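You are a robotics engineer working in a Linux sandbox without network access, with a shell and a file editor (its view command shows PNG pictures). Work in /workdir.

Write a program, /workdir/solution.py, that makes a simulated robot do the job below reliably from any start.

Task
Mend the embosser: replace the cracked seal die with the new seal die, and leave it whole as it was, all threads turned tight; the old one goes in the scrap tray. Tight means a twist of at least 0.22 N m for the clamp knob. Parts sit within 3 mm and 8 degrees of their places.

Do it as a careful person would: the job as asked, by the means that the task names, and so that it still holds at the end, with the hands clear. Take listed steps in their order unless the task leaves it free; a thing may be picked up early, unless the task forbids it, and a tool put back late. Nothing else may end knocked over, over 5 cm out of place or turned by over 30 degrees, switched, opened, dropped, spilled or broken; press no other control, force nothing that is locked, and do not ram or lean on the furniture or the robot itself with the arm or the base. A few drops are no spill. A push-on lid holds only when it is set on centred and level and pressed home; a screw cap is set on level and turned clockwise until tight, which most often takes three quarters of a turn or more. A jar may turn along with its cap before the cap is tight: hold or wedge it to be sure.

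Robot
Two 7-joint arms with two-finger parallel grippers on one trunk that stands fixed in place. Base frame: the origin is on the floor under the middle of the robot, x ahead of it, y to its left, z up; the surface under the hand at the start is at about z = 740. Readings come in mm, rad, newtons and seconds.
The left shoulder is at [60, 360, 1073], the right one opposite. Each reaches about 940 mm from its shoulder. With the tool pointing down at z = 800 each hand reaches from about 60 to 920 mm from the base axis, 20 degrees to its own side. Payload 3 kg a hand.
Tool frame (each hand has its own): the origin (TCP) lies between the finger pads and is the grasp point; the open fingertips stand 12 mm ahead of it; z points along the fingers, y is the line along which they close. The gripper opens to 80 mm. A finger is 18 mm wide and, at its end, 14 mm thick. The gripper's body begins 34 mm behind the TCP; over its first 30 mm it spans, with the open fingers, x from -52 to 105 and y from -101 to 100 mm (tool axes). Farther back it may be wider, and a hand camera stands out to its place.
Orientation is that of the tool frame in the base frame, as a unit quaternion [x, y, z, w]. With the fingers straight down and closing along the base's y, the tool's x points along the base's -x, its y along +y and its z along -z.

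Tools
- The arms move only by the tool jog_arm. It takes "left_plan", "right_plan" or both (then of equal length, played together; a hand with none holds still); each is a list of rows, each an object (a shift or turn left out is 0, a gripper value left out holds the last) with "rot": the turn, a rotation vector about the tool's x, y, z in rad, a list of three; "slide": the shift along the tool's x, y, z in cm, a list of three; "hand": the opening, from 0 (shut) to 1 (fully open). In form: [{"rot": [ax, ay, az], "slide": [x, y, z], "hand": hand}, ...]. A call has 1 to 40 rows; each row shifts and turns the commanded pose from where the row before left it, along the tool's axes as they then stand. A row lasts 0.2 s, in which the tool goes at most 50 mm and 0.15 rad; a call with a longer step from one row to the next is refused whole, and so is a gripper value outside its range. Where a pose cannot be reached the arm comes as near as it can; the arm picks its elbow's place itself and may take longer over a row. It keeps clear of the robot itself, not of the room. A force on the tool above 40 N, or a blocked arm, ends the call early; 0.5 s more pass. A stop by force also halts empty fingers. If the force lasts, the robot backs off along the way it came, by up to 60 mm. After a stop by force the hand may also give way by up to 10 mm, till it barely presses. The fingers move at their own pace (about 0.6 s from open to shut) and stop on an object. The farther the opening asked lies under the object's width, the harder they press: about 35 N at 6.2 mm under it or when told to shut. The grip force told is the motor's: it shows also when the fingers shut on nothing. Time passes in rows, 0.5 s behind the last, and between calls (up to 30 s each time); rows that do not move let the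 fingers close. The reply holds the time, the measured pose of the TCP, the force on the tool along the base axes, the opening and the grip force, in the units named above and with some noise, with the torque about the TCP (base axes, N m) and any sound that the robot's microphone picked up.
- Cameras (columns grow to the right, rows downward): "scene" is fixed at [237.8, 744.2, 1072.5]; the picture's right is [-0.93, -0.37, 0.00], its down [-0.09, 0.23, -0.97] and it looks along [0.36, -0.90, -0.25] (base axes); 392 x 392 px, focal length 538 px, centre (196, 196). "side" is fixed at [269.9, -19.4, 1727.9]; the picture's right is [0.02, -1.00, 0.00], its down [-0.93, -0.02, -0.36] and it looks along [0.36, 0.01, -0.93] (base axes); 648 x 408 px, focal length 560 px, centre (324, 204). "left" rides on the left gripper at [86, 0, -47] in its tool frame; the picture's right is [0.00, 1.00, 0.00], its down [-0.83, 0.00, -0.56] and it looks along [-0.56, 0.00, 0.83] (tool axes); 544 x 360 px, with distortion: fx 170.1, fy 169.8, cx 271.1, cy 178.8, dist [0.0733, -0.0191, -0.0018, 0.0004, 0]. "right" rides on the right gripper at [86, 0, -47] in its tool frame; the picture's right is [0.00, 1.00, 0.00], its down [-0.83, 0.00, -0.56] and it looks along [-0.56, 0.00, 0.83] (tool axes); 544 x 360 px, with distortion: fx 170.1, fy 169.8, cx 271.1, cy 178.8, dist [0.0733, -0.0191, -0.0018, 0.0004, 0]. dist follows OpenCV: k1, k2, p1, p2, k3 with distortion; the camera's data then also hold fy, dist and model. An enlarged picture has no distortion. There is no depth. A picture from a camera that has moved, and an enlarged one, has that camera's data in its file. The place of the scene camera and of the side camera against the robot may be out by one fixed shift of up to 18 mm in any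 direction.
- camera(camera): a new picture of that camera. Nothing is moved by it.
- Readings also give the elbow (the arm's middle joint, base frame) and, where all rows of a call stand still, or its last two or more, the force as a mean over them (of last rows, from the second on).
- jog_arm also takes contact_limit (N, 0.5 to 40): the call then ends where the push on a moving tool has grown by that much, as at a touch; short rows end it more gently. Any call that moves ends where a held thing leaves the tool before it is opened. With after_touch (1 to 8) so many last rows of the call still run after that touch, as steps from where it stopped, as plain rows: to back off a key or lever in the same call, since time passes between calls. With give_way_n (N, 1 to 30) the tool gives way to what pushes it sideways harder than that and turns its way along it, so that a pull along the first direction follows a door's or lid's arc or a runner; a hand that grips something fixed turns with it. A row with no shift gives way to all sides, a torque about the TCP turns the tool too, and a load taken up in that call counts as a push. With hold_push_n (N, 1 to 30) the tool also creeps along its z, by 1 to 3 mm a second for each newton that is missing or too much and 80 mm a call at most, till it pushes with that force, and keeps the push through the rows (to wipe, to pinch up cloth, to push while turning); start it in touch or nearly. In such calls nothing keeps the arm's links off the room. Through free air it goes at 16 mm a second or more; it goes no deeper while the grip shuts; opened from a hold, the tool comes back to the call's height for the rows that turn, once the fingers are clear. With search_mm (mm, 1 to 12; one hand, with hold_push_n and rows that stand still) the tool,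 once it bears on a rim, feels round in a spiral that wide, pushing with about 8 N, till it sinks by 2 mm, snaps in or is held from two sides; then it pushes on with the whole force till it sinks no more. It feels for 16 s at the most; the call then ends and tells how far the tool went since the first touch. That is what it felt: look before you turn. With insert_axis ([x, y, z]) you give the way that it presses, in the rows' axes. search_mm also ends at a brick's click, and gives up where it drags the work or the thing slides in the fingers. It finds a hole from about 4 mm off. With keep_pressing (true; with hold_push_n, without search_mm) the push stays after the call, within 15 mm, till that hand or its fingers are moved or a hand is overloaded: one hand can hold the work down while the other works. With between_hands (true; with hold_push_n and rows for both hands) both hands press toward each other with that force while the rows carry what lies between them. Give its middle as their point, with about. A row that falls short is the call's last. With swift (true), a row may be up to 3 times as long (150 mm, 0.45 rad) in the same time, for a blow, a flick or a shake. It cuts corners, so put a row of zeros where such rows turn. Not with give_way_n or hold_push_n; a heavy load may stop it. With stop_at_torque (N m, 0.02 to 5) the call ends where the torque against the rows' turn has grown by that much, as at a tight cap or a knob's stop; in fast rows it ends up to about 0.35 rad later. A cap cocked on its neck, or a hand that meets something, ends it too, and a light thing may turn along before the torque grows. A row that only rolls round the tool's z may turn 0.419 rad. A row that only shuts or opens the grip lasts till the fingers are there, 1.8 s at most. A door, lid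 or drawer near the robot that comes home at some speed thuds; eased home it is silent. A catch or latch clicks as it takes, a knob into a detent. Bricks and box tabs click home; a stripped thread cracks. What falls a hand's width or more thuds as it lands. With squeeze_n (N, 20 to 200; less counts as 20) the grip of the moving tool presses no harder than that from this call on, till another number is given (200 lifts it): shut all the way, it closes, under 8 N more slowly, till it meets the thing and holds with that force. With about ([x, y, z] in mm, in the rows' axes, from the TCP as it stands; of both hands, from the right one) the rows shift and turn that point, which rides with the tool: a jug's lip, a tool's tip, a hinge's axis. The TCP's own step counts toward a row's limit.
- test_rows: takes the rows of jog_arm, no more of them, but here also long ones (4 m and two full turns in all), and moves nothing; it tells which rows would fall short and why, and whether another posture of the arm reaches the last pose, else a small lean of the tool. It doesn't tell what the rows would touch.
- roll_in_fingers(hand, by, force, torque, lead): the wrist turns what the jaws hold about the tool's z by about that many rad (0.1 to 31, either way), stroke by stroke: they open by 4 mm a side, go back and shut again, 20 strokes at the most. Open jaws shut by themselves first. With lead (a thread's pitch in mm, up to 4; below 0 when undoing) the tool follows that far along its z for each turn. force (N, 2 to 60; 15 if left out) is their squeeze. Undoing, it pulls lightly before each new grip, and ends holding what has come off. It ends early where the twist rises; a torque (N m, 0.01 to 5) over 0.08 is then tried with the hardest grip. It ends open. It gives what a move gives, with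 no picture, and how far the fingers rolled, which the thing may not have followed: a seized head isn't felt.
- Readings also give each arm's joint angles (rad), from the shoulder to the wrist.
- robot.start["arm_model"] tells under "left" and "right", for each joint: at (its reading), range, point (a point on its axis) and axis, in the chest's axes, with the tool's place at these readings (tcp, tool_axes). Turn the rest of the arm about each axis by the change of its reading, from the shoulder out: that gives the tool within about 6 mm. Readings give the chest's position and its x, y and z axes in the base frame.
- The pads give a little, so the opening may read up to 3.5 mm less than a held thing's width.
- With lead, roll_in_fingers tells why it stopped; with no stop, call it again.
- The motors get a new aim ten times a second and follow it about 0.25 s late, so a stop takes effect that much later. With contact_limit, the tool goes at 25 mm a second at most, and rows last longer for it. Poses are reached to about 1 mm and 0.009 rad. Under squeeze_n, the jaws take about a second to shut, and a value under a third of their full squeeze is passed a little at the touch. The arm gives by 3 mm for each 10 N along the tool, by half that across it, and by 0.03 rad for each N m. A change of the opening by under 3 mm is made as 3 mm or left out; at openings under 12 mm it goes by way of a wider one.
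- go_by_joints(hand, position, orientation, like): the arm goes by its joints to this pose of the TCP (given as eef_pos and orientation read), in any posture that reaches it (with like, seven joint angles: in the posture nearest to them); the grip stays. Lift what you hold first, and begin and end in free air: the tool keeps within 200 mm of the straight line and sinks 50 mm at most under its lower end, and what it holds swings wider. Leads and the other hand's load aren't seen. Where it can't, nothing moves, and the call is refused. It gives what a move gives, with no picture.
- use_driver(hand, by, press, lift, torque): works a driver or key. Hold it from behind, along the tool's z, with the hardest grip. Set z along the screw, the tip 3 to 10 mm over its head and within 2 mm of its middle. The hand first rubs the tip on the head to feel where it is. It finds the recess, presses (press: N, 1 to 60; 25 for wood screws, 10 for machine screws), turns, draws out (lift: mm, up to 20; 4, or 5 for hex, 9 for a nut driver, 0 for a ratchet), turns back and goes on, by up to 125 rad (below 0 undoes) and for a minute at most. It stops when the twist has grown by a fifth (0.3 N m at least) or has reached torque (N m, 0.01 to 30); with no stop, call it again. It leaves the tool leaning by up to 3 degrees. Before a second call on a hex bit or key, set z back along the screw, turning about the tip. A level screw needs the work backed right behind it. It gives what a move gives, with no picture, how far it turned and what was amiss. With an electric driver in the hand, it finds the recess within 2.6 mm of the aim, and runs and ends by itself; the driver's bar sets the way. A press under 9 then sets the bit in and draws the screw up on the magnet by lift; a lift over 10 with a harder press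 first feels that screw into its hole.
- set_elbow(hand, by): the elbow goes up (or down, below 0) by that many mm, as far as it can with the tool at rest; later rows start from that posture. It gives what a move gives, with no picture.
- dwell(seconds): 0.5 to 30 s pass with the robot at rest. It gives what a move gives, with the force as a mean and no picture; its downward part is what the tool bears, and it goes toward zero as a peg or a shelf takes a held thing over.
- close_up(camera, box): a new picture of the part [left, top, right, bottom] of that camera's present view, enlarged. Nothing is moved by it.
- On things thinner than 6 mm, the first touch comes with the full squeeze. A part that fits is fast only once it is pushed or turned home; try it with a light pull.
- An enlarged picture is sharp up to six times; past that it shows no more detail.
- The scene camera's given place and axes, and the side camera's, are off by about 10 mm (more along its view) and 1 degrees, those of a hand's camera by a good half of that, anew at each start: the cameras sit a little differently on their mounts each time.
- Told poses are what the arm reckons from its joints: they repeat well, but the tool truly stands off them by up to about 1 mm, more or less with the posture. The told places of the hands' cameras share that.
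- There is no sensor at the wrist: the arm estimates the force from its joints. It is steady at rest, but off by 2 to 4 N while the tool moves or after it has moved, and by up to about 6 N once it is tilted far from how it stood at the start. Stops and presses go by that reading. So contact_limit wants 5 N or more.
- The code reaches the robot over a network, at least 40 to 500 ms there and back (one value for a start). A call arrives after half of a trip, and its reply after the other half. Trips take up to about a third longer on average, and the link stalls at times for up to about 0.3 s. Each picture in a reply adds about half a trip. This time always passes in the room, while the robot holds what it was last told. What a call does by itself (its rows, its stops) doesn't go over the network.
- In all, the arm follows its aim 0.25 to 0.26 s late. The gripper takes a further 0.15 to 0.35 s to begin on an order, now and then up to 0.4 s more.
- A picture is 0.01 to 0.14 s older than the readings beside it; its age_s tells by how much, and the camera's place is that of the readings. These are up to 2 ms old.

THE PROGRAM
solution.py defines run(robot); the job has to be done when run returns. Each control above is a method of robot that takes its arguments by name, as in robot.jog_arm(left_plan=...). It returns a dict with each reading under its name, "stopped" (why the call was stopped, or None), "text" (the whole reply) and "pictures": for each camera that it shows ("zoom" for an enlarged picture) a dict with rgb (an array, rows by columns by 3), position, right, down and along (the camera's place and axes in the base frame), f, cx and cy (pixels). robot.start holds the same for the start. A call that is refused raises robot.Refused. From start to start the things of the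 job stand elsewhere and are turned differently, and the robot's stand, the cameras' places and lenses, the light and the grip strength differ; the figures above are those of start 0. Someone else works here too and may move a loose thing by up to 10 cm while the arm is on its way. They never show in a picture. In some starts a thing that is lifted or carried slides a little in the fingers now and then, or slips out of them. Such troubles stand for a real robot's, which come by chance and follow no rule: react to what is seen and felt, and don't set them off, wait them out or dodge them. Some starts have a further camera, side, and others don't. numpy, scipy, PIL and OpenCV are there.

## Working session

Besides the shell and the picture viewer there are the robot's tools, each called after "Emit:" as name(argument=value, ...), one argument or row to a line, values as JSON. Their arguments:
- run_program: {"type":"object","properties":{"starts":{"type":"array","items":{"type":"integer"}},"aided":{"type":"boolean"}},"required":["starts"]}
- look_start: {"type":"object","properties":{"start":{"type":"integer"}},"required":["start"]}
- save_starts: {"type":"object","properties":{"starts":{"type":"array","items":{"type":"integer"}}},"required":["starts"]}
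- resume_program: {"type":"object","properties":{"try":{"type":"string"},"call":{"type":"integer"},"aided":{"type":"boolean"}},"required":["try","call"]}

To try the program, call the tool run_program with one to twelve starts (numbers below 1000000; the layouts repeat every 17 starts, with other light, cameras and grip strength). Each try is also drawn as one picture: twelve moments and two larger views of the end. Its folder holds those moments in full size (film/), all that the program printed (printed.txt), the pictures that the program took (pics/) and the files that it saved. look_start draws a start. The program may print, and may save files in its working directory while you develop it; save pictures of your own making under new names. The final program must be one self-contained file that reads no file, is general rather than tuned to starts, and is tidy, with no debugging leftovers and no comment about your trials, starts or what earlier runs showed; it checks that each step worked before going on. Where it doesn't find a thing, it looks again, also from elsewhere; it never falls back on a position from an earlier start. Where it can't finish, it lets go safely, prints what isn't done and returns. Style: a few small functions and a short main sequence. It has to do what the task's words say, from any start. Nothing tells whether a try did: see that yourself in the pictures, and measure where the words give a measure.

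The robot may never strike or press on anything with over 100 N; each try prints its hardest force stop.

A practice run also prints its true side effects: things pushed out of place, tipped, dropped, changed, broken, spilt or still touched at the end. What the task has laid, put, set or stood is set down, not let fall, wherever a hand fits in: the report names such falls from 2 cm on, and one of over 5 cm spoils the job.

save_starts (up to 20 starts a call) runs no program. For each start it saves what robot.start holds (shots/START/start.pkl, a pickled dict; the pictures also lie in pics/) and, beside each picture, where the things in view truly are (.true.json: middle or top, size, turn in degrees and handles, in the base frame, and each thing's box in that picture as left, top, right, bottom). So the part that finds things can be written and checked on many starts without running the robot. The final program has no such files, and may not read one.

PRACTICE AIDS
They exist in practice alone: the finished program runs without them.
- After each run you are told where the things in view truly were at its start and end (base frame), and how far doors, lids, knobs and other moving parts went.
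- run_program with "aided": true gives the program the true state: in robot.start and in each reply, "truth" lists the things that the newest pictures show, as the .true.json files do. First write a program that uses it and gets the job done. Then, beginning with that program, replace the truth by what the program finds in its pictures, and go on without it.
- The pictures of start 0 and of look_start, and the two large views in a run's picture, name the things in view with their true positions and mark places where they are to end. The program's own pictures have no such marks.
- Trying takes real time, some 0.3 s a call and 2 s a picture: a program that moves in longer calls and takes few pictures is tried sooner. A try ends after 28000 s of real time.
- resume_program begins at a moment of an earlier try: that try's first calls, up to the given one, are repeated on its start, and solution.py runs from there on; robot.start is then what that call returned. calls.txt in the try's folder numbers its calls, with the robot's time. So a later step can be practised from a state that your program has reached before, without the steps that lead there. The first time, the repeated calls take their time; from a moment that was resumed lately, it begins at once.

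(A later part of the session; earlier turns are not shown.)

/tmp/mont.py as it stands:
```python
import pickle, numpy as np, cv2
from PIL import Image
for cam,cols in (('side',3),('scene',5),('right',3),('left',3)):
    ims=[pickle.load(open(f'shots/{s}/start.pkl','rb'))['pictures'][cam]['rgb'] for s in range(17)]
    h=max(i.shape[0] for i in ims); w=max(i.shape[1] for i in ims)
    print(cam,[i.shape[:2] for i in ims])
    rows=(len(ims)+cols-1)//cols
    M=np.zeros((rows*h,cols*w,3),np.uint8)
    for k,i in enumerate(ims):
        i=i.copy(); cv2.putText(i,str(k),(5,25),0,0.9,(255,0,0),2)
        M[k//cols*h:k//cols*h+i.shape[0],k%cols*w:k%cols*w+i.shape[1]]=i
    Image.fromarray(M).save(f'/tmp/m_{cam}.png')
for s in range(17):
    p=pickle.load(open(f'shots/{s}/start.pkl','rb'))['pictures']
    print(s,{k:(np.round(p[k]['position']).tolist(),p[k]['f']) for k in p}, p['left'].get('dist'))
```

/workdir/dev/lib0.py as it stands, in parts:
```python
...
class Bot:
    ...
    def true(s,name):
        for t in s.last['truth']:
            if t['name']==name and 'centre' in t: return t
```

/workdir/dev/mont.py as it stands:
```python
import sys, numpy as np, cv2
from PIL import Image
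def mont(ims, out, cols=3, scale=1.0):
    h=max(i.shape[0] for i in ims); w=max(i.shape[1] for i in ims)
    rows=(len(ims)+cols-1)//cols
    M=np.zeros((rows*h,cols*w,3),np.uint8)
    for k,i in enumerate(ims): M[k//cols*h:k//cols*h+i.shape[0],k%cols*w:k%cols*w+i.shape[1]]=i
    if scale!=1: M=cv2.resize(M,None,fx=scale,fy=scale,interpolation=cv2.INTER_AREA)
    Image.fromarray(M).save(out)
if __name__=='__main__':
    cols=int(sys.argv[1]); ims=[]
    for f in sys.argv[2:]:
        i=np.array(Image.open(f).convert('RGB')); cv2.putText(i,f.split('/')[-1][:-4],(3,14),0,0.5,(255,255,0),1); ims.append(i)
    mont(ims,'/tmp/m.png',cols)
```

View /tmp/m.png

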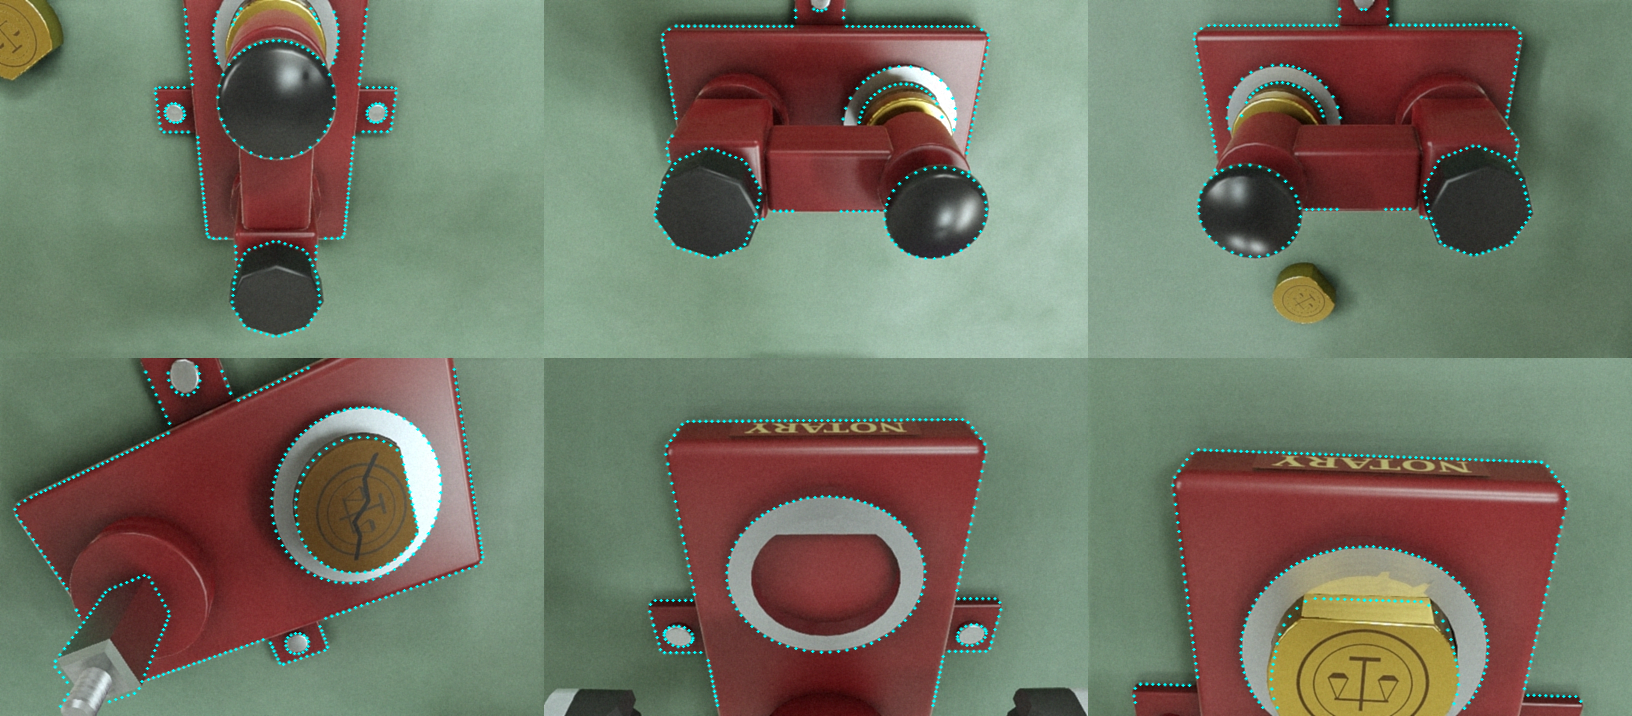

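```bash
cd /workdir; cat > dev/col.py <<'EOF'
import pickle, numpy as np, cv2, sys, json
sys.path.insert(0,'dev')
from mont import mont
out=[]
for s in range(17):
    st=pickle.load(open(f'shots/{s}/start.pkl','rb'))
    for h in ('left','right'):
        p=st['pictures'][h]; T={t['name']:t for t in json.load(open(f'shots/{s}/pics/000_{h}.true.json'))['things'] if 'centre' in t}
        K=np.array([[p['f'],0,p['cx']],[0,p['fy'],p['cy']],[0,0,1]]); A=np.array([p['right'],p['down'],p['along']])
        rgb=cv2.undistort(p['rgb'],K,np.array(p['dist'],float))
        im=cv2.GaussianBlur(rgb.astype(np.float32),(0,0),1.0)+8; r,g,b=im.transpose(2,0,1)
        F=np.dstack([np.log(r/g),np.log(g/b),np.log(r+g+b)]); t=np.median(F[:200,100:444].reshape(-1,3),0)
        def at(P):
            q=A@(np.array(P)-p['position']); u=(K@q/q[2]).astype(int)
            if not(2<u[0]<542 and 2<u[1]<358): return '        -        '
            return '%5.2f %5.2f %5.2f'%tuple(np.median(F[u[1]-1:u[1]+2,u[0]-1:u[0]+2].reshape(-1,3),0)-t)
        c=lambda n,d: at(np.array(T[n]['centre'])+d) if n in T else '        -        '
        if h=='right' or s%4==0: print(s,h[0],'table %5.2f %5.2f %5.2f'%tuple(t),'|die',c('seal die',[0,0,8]),'|tray',c('scrap tray',[0,0,-10]),'|knob',c('clamp knob',[0,0,12]),'|base',c('embosser head',[-65,-28 if h=='right' else 28,-46]))
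        gr=(F[...,1]-F[...,0])-(t[1]-t[0])
        if s in (0,4,5,9,10,15) and h=='left': out.append(cv2.applyColorMap(np.clip((gr+0.6)*300,0,255).astype(np.uint8),cv2.COLORMAP_TURBO)[...,::-1])
mont(out,'/tmp/m.png',3,0.7)
EOF
python3 dev/col.py
```

```text
0 l table -0.11  0.18  6.04 |die  0.36  0.54 -0.41 |tray  0.12 -0.13  0.22 |knob  0.13  0.00 -0.87 |base  1.21 -0.14 -0.73
0 r table -0.19  0.16  5.99 |die  0.34  0.60 -0.11 |tray  0.19 -0.16 -2.81 |knob  0.18 -0.11 -0.97 |base  0.88 -0.15 -0.41
1 r table -0.12  0.21  5.93 |die  0.98 -0.13 -1.06 |tray  0.12 -0.15  0.22 |knob  0.17 -0.11 -0.82 |base  1.01 -0.14 -0.53
2 r table -0.09  0.22  5.84 |die  0.38  0.66 -0.27 |tray  0.13 -0.16  0.21 |knob  0.18 -0.10 -0.84 |base  0.92 -0.14 -0.49
3 r table -0.11  0.18  6.09 |die  0.31  0.56  0.01 |tray  0.12 -0.15  0.35 |knob  0.17 -0.10 -0.96 |base  0.86 -0.14 -0.46
4 l table -0.11  0.16  6.00 |die  0.79  0.13 -0.55 |tray  0.13 -0.13  0.07 |knob  0.18 -0.05 -0.77 |base  1.22 -0.11 -0.73
4 r table -0.06  0.22  5.89 |die  0.32  0.63 -0.03 |tray  0.14 -0.15  0.18 |knob  0.14 -0.07 -0.80 |base  0.96 -0.13 -0.57
5 r table -0.11  0.16  5.80 |die  0.40  0.66 -0.23 |tray  0.14 -0.15  0.22 |knob  0.18 -0.13 -0.83 |base  0.96 -0.15 -0.58
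6 r table -0.14  0.16  5.97 |die  0.34  0.63 -0.07 |tray  0.14 -0.14  0.19 |knob  0.15 -0.11 -0.86 |base  1.08 -0.15 -0.68
7 r table -0.08  0.23  5.85 |die  0.35  0.63 -0.01 |tray  0.13 -0.17  0.37 |knob  0.15 -0.07 -0.76 |base  0.96 -0.15 -0.74
8 l table -0.08  0.17  5.95 |die  0.37  0.67 -0.25 |tray  0.11 -0.13  0.25 |knob  0.19 -0.06 -1.07 |base  1.13 -0.12 -0.63
8 r table -0.10  0.18  5.94 |die  0.34  0.62 -0.13 |tray  0.11 -0.16  0.27 |knob  0.17 -0.12 -0.90 |base  0.63 -0.13 -0.21
9 r table -0.12  0.15  5.78 |die  0.35  0.63  0.00 |tray  0.14 -0.15  0.19 |knob  0.18 -0.14 -0.80 |base  1.02 -0.15 -0.61
10 r table -0.12  0.19  5.93 |die  0.38  0.67 -0.23 |tray  0.14 -0.15  0.08 |knob  0.17 -0.11 -1.04 |base  0.85 -0.12 -0.55
11 r table -0.11  0.15  5.81 |die  0.33  0.61 -0.13 |tray  0.14 -0.14  0.08 |knob  0.15 -0.09 -0.81 |base  0.99 -0.14 -0.58
12 l table -0.03  0.21  6.01 |die         -         |tray  0.11 -0.13  0.21 |knob         -         |base  0.93 -0.11 -0.42
12 r table -0.09  0.17  5.99 |die  0.26  0.54  0.04 |tray  0.12 -0.15  0.24 |knob  0.17 -0.08 -0.80 |base  0.94 -0.12 -0.47
13 r table -0.12  0.20  5.88 |die  0.33  0.60 -0.02 |tray  0.13 -0.16  0.22 |knob  0.19 -0.14 -0.78 |base  0.83 -0.14 -0.54
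14 r table -0.12  0.24  5.74 |die  0.29  0.53  0.22 |tray  0.13 -0.17  0.40 |knob  0.19 -0.13 -1.06 |base  0.90 -0.15 -0.40
15 r table -0.12  0.16  5.93 |die  0.32  0.63 -0.08 |tray  0.13 -0.15  0.28 |knob  0.15 -0.09 -1.00 |base  0.86 -0.13 -0.50
16 l table -0.08  0.23  5.87 |die  0.35  0.62 -0.29 |tray  0.11 -0.14  0.30 |knob  0.15  0.01 -1.09 |base  0.65 -0.03 -0.79
16 r table -0.04  0.27  5.89 |die  0.36  0.65 -0.16 |tray  0.13 -0.17  0.30 |knob  0.20 -0.08 -0.95 |base  1.04 -0.15 -0.53
```

View /tmp/m.png

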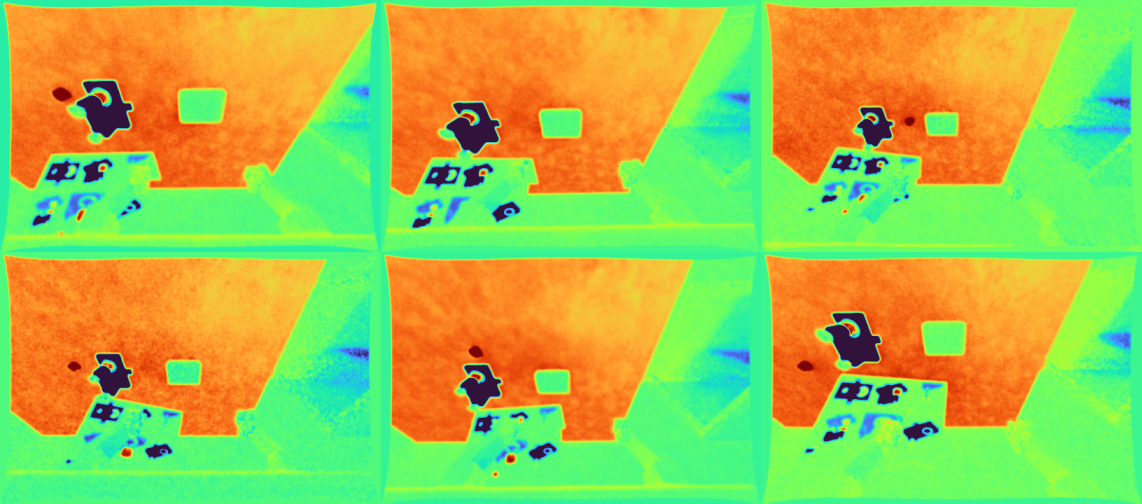

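```bash
cd /workdir; cat > dev/a_geom.py <<'EOF'
"""Mend the embosser: knob off, head off, cracked die to the tray, new die in, head on, knob tight.

Things are found with the hand cameras by fitting their outlines; lengths are in mm, angles in rad,
poses are 4 x 4 matrices in the base frame.
"""
from collections import namedtuple
from itertools import product

import cv2
import numpy as np
from numpy.linalg import inv, norm
from scipy.ndimage import map_coordinates
from scipy.optimize import least_squares
from scipy.spatial.transform import Rotation

TABLE_Z = 740.0
SIDE = {"left": 1, "right": -1}
DOWN = np.diag([-1.0, 1.0, -1.0, 1.0])
THREAD_PITCH, THREAD_LENGTH, TIGHT_TORQUE = 1.25, 7.0, 0.35
TRIES = 6


class Mishap(Exception):
    """A step did not work; it may be tried again."""


class Failure(Exception):
    """A step cannot be done."""


# ---------------------------------------------------------------- poses

def rigid(shift, turn):
    pose = np.eye(4)
    pose[:3, :3], pose[:3, 3] = turn.as_matrix(), shift
    return pose


def frame(x=0.0, y=0.0, z=0.0, yaw=0.0, tilt=0.0):
    return rigid([x, y, z], Rotation.from_euler("ZY", [yaw, tilt]))


def screw(six):
    return rigid(six[:3], Rotation.from_rotvec(six[3:]))


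def apply(pose, points):
    return points @ pose[:3, :3].T + pose[:3, 3]


def raised(pose, by):
    return frame(z=by) @ pose


def wrap(angle):
    return (angle + np.pi) % (2 * np.pi) - np.pi


def heading(pose):
    return np.arctan2(-pose[0, 1], pose[1, 1])


def apart(a, b):
    """Distance and angle between two poses."""
    return norm(a[:3, 3] - b[:3, 3]), Rotation.from_matrix(a[:3, :3].T @ b[:3, :3]).magnitude()


def turns(count):
    return np.arange(count) * 2 * np.pi / count


# ---------------------------------------------------------------- shapes: lists of (corners of a convex solid, colour)

TABLE, RED, BRASS, BLACK, GREY, STEEL = range(6)
EDGE_WEIGHTS = np.array([[0, 0, 0], [1, 0, 0], [0, 1, 0], [0, 0, -0.6], [1.2, -1.2, 0], [-1, 0, 0]])


def disc(radius, x=0.0, y=0.0, corners=24):
    return np.c_[x + radius * np.cos(turns(corners)), y + radius * np.sin(turns(corners))]


def oblong(half_x, half_y, x=0.0, cut=0.0):
    return np.array([[x + i * (half_x - a), j * (half_y - cut + a)] for i, j, a in product((-1, 1), (-1, 1), (0, cut))])


def prism(outline, *heights):
    return np.vstack([np.c_[outline, np.full(len(outline), z)] for z in heights])


DIE_OUTLINE = np.maximum(disc(21, corners=48), [-16, -np.inf])
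DOME = np.vstack([prism(disc(18 * np.cos(a), -40), 72 + 9.5 * np.sin(a)) for a in np.linspace(-1.2, 1.2, 7)])
SHAPES = {
    "base": [(np.r_[prism(oblong(77, 42, -3, 1.7), 1.7, 18), prism(oblong(75.3, 40.3, -3, 1.7), 0, 19.7)], RED),
             (prism(oblong(11.6, 64), 0, 4), RED),
             (prism(disc(5, 0, 54), 7), STEEL), (prism(disc(5, 0, -54), 7), STEEL),
             (prism(disc(28.5, -40), 26), STEEL),
             (prism(disc(23, 40), 20, 40), RED),
             (prism(oblong(8.5, 8.5, 40), 40, 64, 87), STEEL), (prism(disc(4, 40), 87, 104), STEEL)],
    "head": [(prism(disc(20, -40), 0, 8), BRASS),
             (prism(oblong(24, 14), 22, 48), RED),
             (prism(oblong(17.6, 17.6, 40, 1), 0, 25, 50), RED),
             (prism(disc(18, -40), 18, 50), RED),
             (DOME, BLACK)],
    "knob": [(prism(disc(12, corners=8), 0, 8), BLACK), (prism(disc(18.3, corners=8), 8, 24), BLACK)],
    "old die": [(prism(DIE_OUTLINE, 0, 16), BRASS)],
    "new die": [(prism(DIE_OUTLINE, 0, 16), BRASS)],
    "tray": [(prism(oblong(49.5, 64.5, cut=4), 0, 28), GREY)],
}
HOME = {"old die": frame(-40, 0, 20), "new die": frame(-40, 0, 20), "head": frame(0, 0, 40), "knob": frame(40, 0, 90)}

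Grip = namedtuple("Grip", "width x z yaws")
GRIPS = {"knob": Grip(36, 0, 19, turns(8) + np.pi / 8), "head": Grip(28, 6, 42, [0.0]),
         "old die": Grip(41, 0, 19, turns(24)), "new die": Grip(41, 0, 19, turns(24))}


def placed(shape, pose):
    return [(apply(pose, corners), colour) for corners, colour in shape]


def corners_of(shape):
    return np.vstack([corners for corners, _ in shape])

EOF
cat > dev/b_vision.py <<'EOF'

# ---------------------------------------------------------------- seeing

class View:
    """A hand camera's picture as colour tones (red, yellow, light), with the camera's geometry."""

    def __init__(self, picture, mount):
        rgb, f = picture["rgb"], picture["f"]
        self.f, self.centre, self.mount = f, np.array([picture["cx"], picture["cy"]]) - 0.5, mount
        self.told = rigid(picture["position"], Rotation.from_matrix(
            np.array([picture["right"], picture["down"], picture["along"]]).T))
        if "dist" in picture:
            lens = np.array([[f, 0, picture["cx"]], [0, picture["fy"], picture["cy"]], [0, 0, 1]])
            plain = np.array([[f, 0, picture["cx"]], [0, f, picture["cy"]], [0, 0, 1]])
            maps = cv2.initUndistortRectifyMap(lens, np.array(picture["dist"], float), None, plain,
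                                               rgb.shape[1::-1], cv2.CV_32FC1)
            rgb = cv2.remap(rgb, *maps, cv2.INTER_LINEAR, borderMode=cv2.BORDER_REPLICATE)
        r, g, b = np.moveaxis(cv2.GaussianBlur(rgb.astype(np.float32), (0, 0), 1.0) + 8, 2, 0)
        self.tones = np.log([r / g, g / b, r + g + b])
        self.size = np.array(rgb.shape[1::-1])

    def camera(self):
        return self.told @ screw(self.mount)

    def depth(self, points):
        return apply(inv(self.camera()), points)[..., 2]

    def pixels(self, points):
        seen = apply(inv(self.camera()), points)
        return seen[..., :2] / np.maximum(seen[..., 2:], 5) * self.f + self.centre

    def ground(self, pixel, z):
        """The point at height z that is seen at this pixel."""
        camera = self.camera()
        ray = camera[:3, :3] @ np.r_[(pixel - self.centre) / self.f, 1]
        return camera[:3, 3] + ray * (z - camera[2, 3]) / min(ray[2], -1e-3)

    def colours(self):
        """Each pixel's colour class, judged against the green table; for wide pictures."""
        green = self.tones[1] - self.tones[0]
        table = (green > 0.15) & (green < 0.55) & (self.tones[0] < 0.03)
        red, yellow, light = self.tones - np.median(self.tones[:, table], axis=1)[:, None, None]
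        return np.select([yellow > 0.22, red > 0.42, light < -0.6, red - yellow > 0.16],
                         [BRASS, RED, BLACK, GREY], TABLE)


def paint(view, shape, corner=(0, 0), size=None):
    """Draw the solids from the lowest up: an image of their indices, with -1 for the background."""
    canvas = np.full((view.size if size is None else size)[::-1], -1, np.int16)
    for index in np.argsort([corners[:, 2].max() for corners, _ in shape], kind="stable"):
        hull = cv2.convexHull(np.round((view.pixels(shape[index][0]) - corner) * 16).astype(np.int32))
        cv2.fillConvexPoly(canvas, hull, int(index), shift=4)
    return canvas


def match(view, colours, shape, window):
    """Slide the drawn shape, with a band of table round it, over the window: best agreement and pixel shift."""
    pixels = view.pixels(corners_of(shape))
    band = int(np.clip(np.ptp(pixels, axis=0).min() / 6, 3, 10))
    corner = np.floor(pixels.min(0)).astype(int) - band - 1
    size = np.ceil(pixels.max(0)).astype(int) + band + 2 - corner
    if size.max() > 500:
        return 0.0, np.zeros(2)
    drawn = np.array([min(colour, GREY) for _, colour in shape] + [TABLE])[paint(view, shape, corner, size)]
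    body = drawn != TABLE
    rim = cv2.dilate(body.astype(np.uint8), cv2.getStructuringElement(cv2.MORPH_ELLIPSE, (2 * band + 1,) * 2)) > body
    weight = 0.6 * body / max(body.sum(), 1) + 0.4 * rim / max(rim.sum(), 1)
    shift = np.float32([[1, 0, window - corner[0]], [0, 1, window - corner[1]]])
    area = cv2.warpAffine(colours.astype(np.uint8), shift, tuple(size + 2 * window), flags=cv2.INTER_NEAREST, borderValue=99)
    score = sum(cv2.matchTemplate(np.float32(area == colour), np.float32(weight * (drawn == colour)), cv2.TM_CCORR)
                for colour in np.unique(drawn))
    _, best, _, where = cv2.minMaxLoc(score)
    return best, np.array(where) - window


def recognise(view, shape, colour, rests, allowed):
    """Try the shape in each resting pose on each blob of its colour: the best agreement and pose."""
    colours, best = view.colours(), (0.0, None)
    _, _, stats, centres = cv2.connectedComponentsWithStats(np.uint8(colours == colour))
    for stat, centre in zip(stats[1:], centres[1:]):
        spot = view.ground(centre, TABLE_Z + np.ptp(corners_of(shape)[:, 2]) / 3)
        full = np.prod(np.ptp(corners_of(shape)[:, :2], axis=0) * view.f / view.depth(spot))
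        if not (0.15 * full < stat[4] < 5 * full and allowed(spot)):
            continue
        for rest in rests:
            pose = frame(spot[0], spot[1], TABLE_Z) @ rest
            for window in (int(stat[2:4].max() / 3) + 3, 3):
                score, shift = match(view, colours, placed(shape, pose), window)
                middle = apply(pose, corners_of(shape)).mean(0)
                pose = frame(*(view.ground(view.pixels(middle) + shift, middle[2]) - middle)) @ pose
                if score < best[0] - 0.1:
                    break
            best = max(best, (score, pose), key=lambda found: found[0])
    return best


def outline(view, shape):
    """Points where the shape's solids meet another colour in the view, with outward normals and colours."""
    canvas, found = paint(view, shape), []
    colours = np.array([colour for _, colour in shape] + [TABLE])
    tops = np.array([corners[:, 2].max() for corners, _ in shape] + [-np.inf])
    for index, (corners, colour) in enumerate(shape):
        hull = corners[cv2.convexHull(np.float32(view.pixels(corners)), returnPoints=False)[:, 0]]
        hull = np.r_[hull, hull[:1]]
        sides = np.diff(view.pixels(hull), axis=0)
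        way = np.r_[0, np.cumsum(norm(sides, axis=1))]
        steps = np.arange(2, way[-1], 5)
        points = np.array([np.interp(steps, way, axis) for axis in hull.T]).T
        normals = sides[np.searchsorted(way, steps) - 1, ::-1] * [1, -1]
        normals /= norm(normals, axis=1, keepdims=True)
        pixels = view.pixels(points)
        inner, outer = (canvas[tuple(np.clip(np.round(pixels + d * normals), 0, view.size - 1).astype(int).T[::-1])]
                        for d in (-3, 3))
        keep = ((pixels > 6) & (pixels < view.size - 7)).all(1) & (inner == index)
        keep &= (colours[outer] != colour) & (tops[outer] <= tops[index])
        found.append((points[keep], normals[keep], np.full(keep.sum(), colour)))
    return [np.concatenate(column) for column in zip(*found)]


def edges(view, shape, reach):
    """For each outline point the strongest edge of its colour within reach: points, normals, pixels, seen."""
    points, normals, colours = outline(view, shape)
    span = np.ceil(reach * view.f / view.depth(corners_of(shape).mean(0)).clip(40)) + 2
    across = np.arange(-span, span + 0.1, 0.5)
    lines = view.pixels(points)[:, None] + across[:, None] * normals[:, None]
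    tones = [map_coordinates(tone, lines.T[::-1], order=1, mode="nearest").T for tone in view.tones]
    profile = np.einsum("cnk,nc->nk", tones, EDGE_WEIGHTS[colours])
    drop = profile[:, :-4] - profile[:, 4:]
    best = drop.argmax(1)
    return points, normals, lines[np.arange(len(points)), best + 2], drop.max(1) > 0.07


def fit(views, shape, pose, spread, mount=None, reaches=(7, 4, 2, 1.5)):
    """Pull the shape's outline onto the edges: the pose, and the share of the outline that is then seen.

    spread tells how freely the pose may shift and turn along its own axes. With mount, the views'
    camera mount is corrected as well.
    """
    spread = np.r_[spread, [] if mount is None else [3, 3, 3, 0.01, 0.01, 0.01]]

    def moved(x):
        if mount is not None:
            mount[:] = (x * spread)[6:]
        return pose @ screw((x * spread)[:6])

    def misses(x):
        now = moved(x)
        return np.concatenate([((view.pixels(apply(now, points)) - pixels) * normals).sum(1)[seen]
                               * view.depth(now[:3, 3]).clip(60) / view.f
                               for view, points, normals, pixels, seen in marks])

    x = np.zeros(len(spread))
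    for reach in reaches:
        now, marks = moved(x), []
        for view in views:
            points, *rest = edges(view, placed(shape, now), reach)
            marks.append((view, apply(inv(now), points), *rest))
        x = least_squares(lambda x: np.r_[np.arctan(misses(x) * 4 / reach), x], x, x_scale=1.0, max_nfev=15).x
    return moved(x), np.sum(abs(misses(x)) < 0.9) / max(sum(len(mark[1]) for mark in marks), 1)

EOF
cat > dev/t_survey.py <<'EOF'
import pickle, json, time, sys
exec(open('dev/a_geom.py').read()+open('dev/b_vision.py').read())
ASM=SHAPES['base']+sum([placed(SHAPES[n],HOME[n]) for n in('old die','head','knob')],[])
for s in range(17):
    st=pickle.load(open(f'shots/{s}/start.pkl','rb'))
    T={t['name']:t for h in ('left','right','side') for t in json.load(open(f'shots/{s}/pics/000_{h}.true.json'))['things'] if 'centre' in t}
    line=''
    for h in ('left','right'):
        v=View(st['pictures'][h],np.zeros(6)); t0=time.time()
        for n,shape,col,rests,tn in (('base',ASM,RED,turns(24),'embosser head'),('die',SHAPES['new die'],BRASS,turns(12),'seal die'),('tray',SHAPES['tray'],GREY,turns(24)[:12],'scrap tray')):
            sc,p=recognise(v,shape,col,[frame(yaw=a) for a in rests],lambda p:300<p[0]<1000 and abs(p[1])<600)
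            line+=' %s %.2f '%(n,sc)+('%4d %4d %4d'%(*(p[:2,3]-T[tn]['centre'][:2]),np.degrees(wrap(heading(p)-np.radians(T[tn]['yaw']+90)))) if p is not None else ' '*14)
        line+=' %.1fs |'%(time.time()-t0)
    print('%2d'%s,line)
EOF
python3 dev/t_survey.py
```

```text
 0  base 0.89    5    9    0 die 0.90    9   12  -31 tray 0.93    0    6    0 0.5s | base 0.89   -1   -2    0 die 0.93    1    0   -2 tray 0.61   26  -43  135 0.5s |
 1  base 0.87    8    4    0 die 0.86    9    6  -19 tray 0.94    6    2    0 0.4s | base 0.83    5    3    0 die 0.34 -127  -15   10 tray 0.79    4    4    0 0.4s |
 2  base 0.78    0    5    0 die 0.95    3    7    3 tray 0.93   -1    4    0 0.5s | base 0.75    7   -1    0 die 0.90    7   -5  154 tray 0.83    6  -15    0 0.3s |
 3  base 0.80    4    3    0 die 0.92    2    3    8 tray 0.90    0   -5    0 0.4s | base 0.87    0   -4    0 die 0.92   -1   -7    8 tray 0.84   -4  -12    0 0.5s |
 4  base 0.84    1    4    0 die 0.44  -84   69   15 tray 0.91   -6    0    0 0.6s | base 0.83   -2   -5    0 die 0.95    0   -5   15 tray 0.83   -7  -19    0 0.4s |
 5  base 0.82    8   11    0 die 0.94    3    9   11 tray 0.91    2    8    0 0.4s | base 0.87    5    0    0 die 0.93    1   -3  -18 tray 0.85    5   -9    0 0.4s |
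 6  base 0.84    5    6    0 die 0.88    3    5   11 tray 0.93    0    9    0 0.4s | base 0.89    4   -3    0 die 0.94    5   -5  131 tray 0.77    5   -2    0 0.3s |
 7  base 0.81    2    0    0 die 0.95    0   -3 -143 tray 0.93    0   -1    0 0.3s | base 0.87   -1   -3    0 die 0.94    3   -6   36 tray 0.85  -11  -14    0 0.4s |
 8  base 0.89   -2   -1    0 die 0.91    0   -3   40 tray 0.94   -4    0    0 0.5s | base 0.89   -1    0    0 die 0.95   -1   -3  -20 tray 0.74    0   -8    0 0.5s |
 9  base 0.80  -10    4    0 die 0.89  -11   11 -179 tray 0.91  -13    0    0 0.3s | base 0.86    9   10    0 die 0.94    9    8    0 tray 0.83   10   16    0 0.3s |
10  base 0.85    3   -6    0 die 0.91    0    0   31 tray 0.91   -4   -7    0 0.3s | base 0.79   12    6    0 die 0.98    9    7    0 tray 0.85   10   16    0 0.4s |
11  base 0.90   -2   -3    0 die 0.93   -6    1   14 tray 0.95   -5    0    0 0.2s | base 0.85    8   -4    0 die 0.92   12   -3  165 tray 0.81    9   -5    0 0.3s |
12  base 0.50   50   15 -180 die 0.38   99 -111  150 tray 0.91   -1   -3    0 0.9s | base 0.88   -1    1    0 die 0.94   -6    2    0 tray 0.89    0    6    0 0.4s |
13  base 0.84   -2    2    0 die 0.90   -2    4   83 tray 0.92   -1    0    0 0.3s | base 0.84   12    3    0 die 0.94   11   -2   -6 tray 0.83   12    3    0 0.4s |
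14  base 0.89   -1   -3    0 die 0.95    0   -5   15 tray 0.93   -4    2    0 0.6s | base 0.83    6   -6    0 die 0.93    8   -5   15 tray 0.85   12   -8    0 0.5s |
15  base 0.90    3    1    0 die 0.92    1    1    5 tray 0.96    2    3    0 0.5s | base 0.88   -3   -3    0 die 0.95   -5   -2    5 tray 0.84   -4   -6    0 0.5s |
16  base 0.91   -9    3    0 die 0.94   -9    7  -10 tray 0.98  -11   10    0 0.6s | base 0.80    3   -1    0 die 0.96    3   -1  -10 tray 0.85    2   -9    0 0.5s |
```

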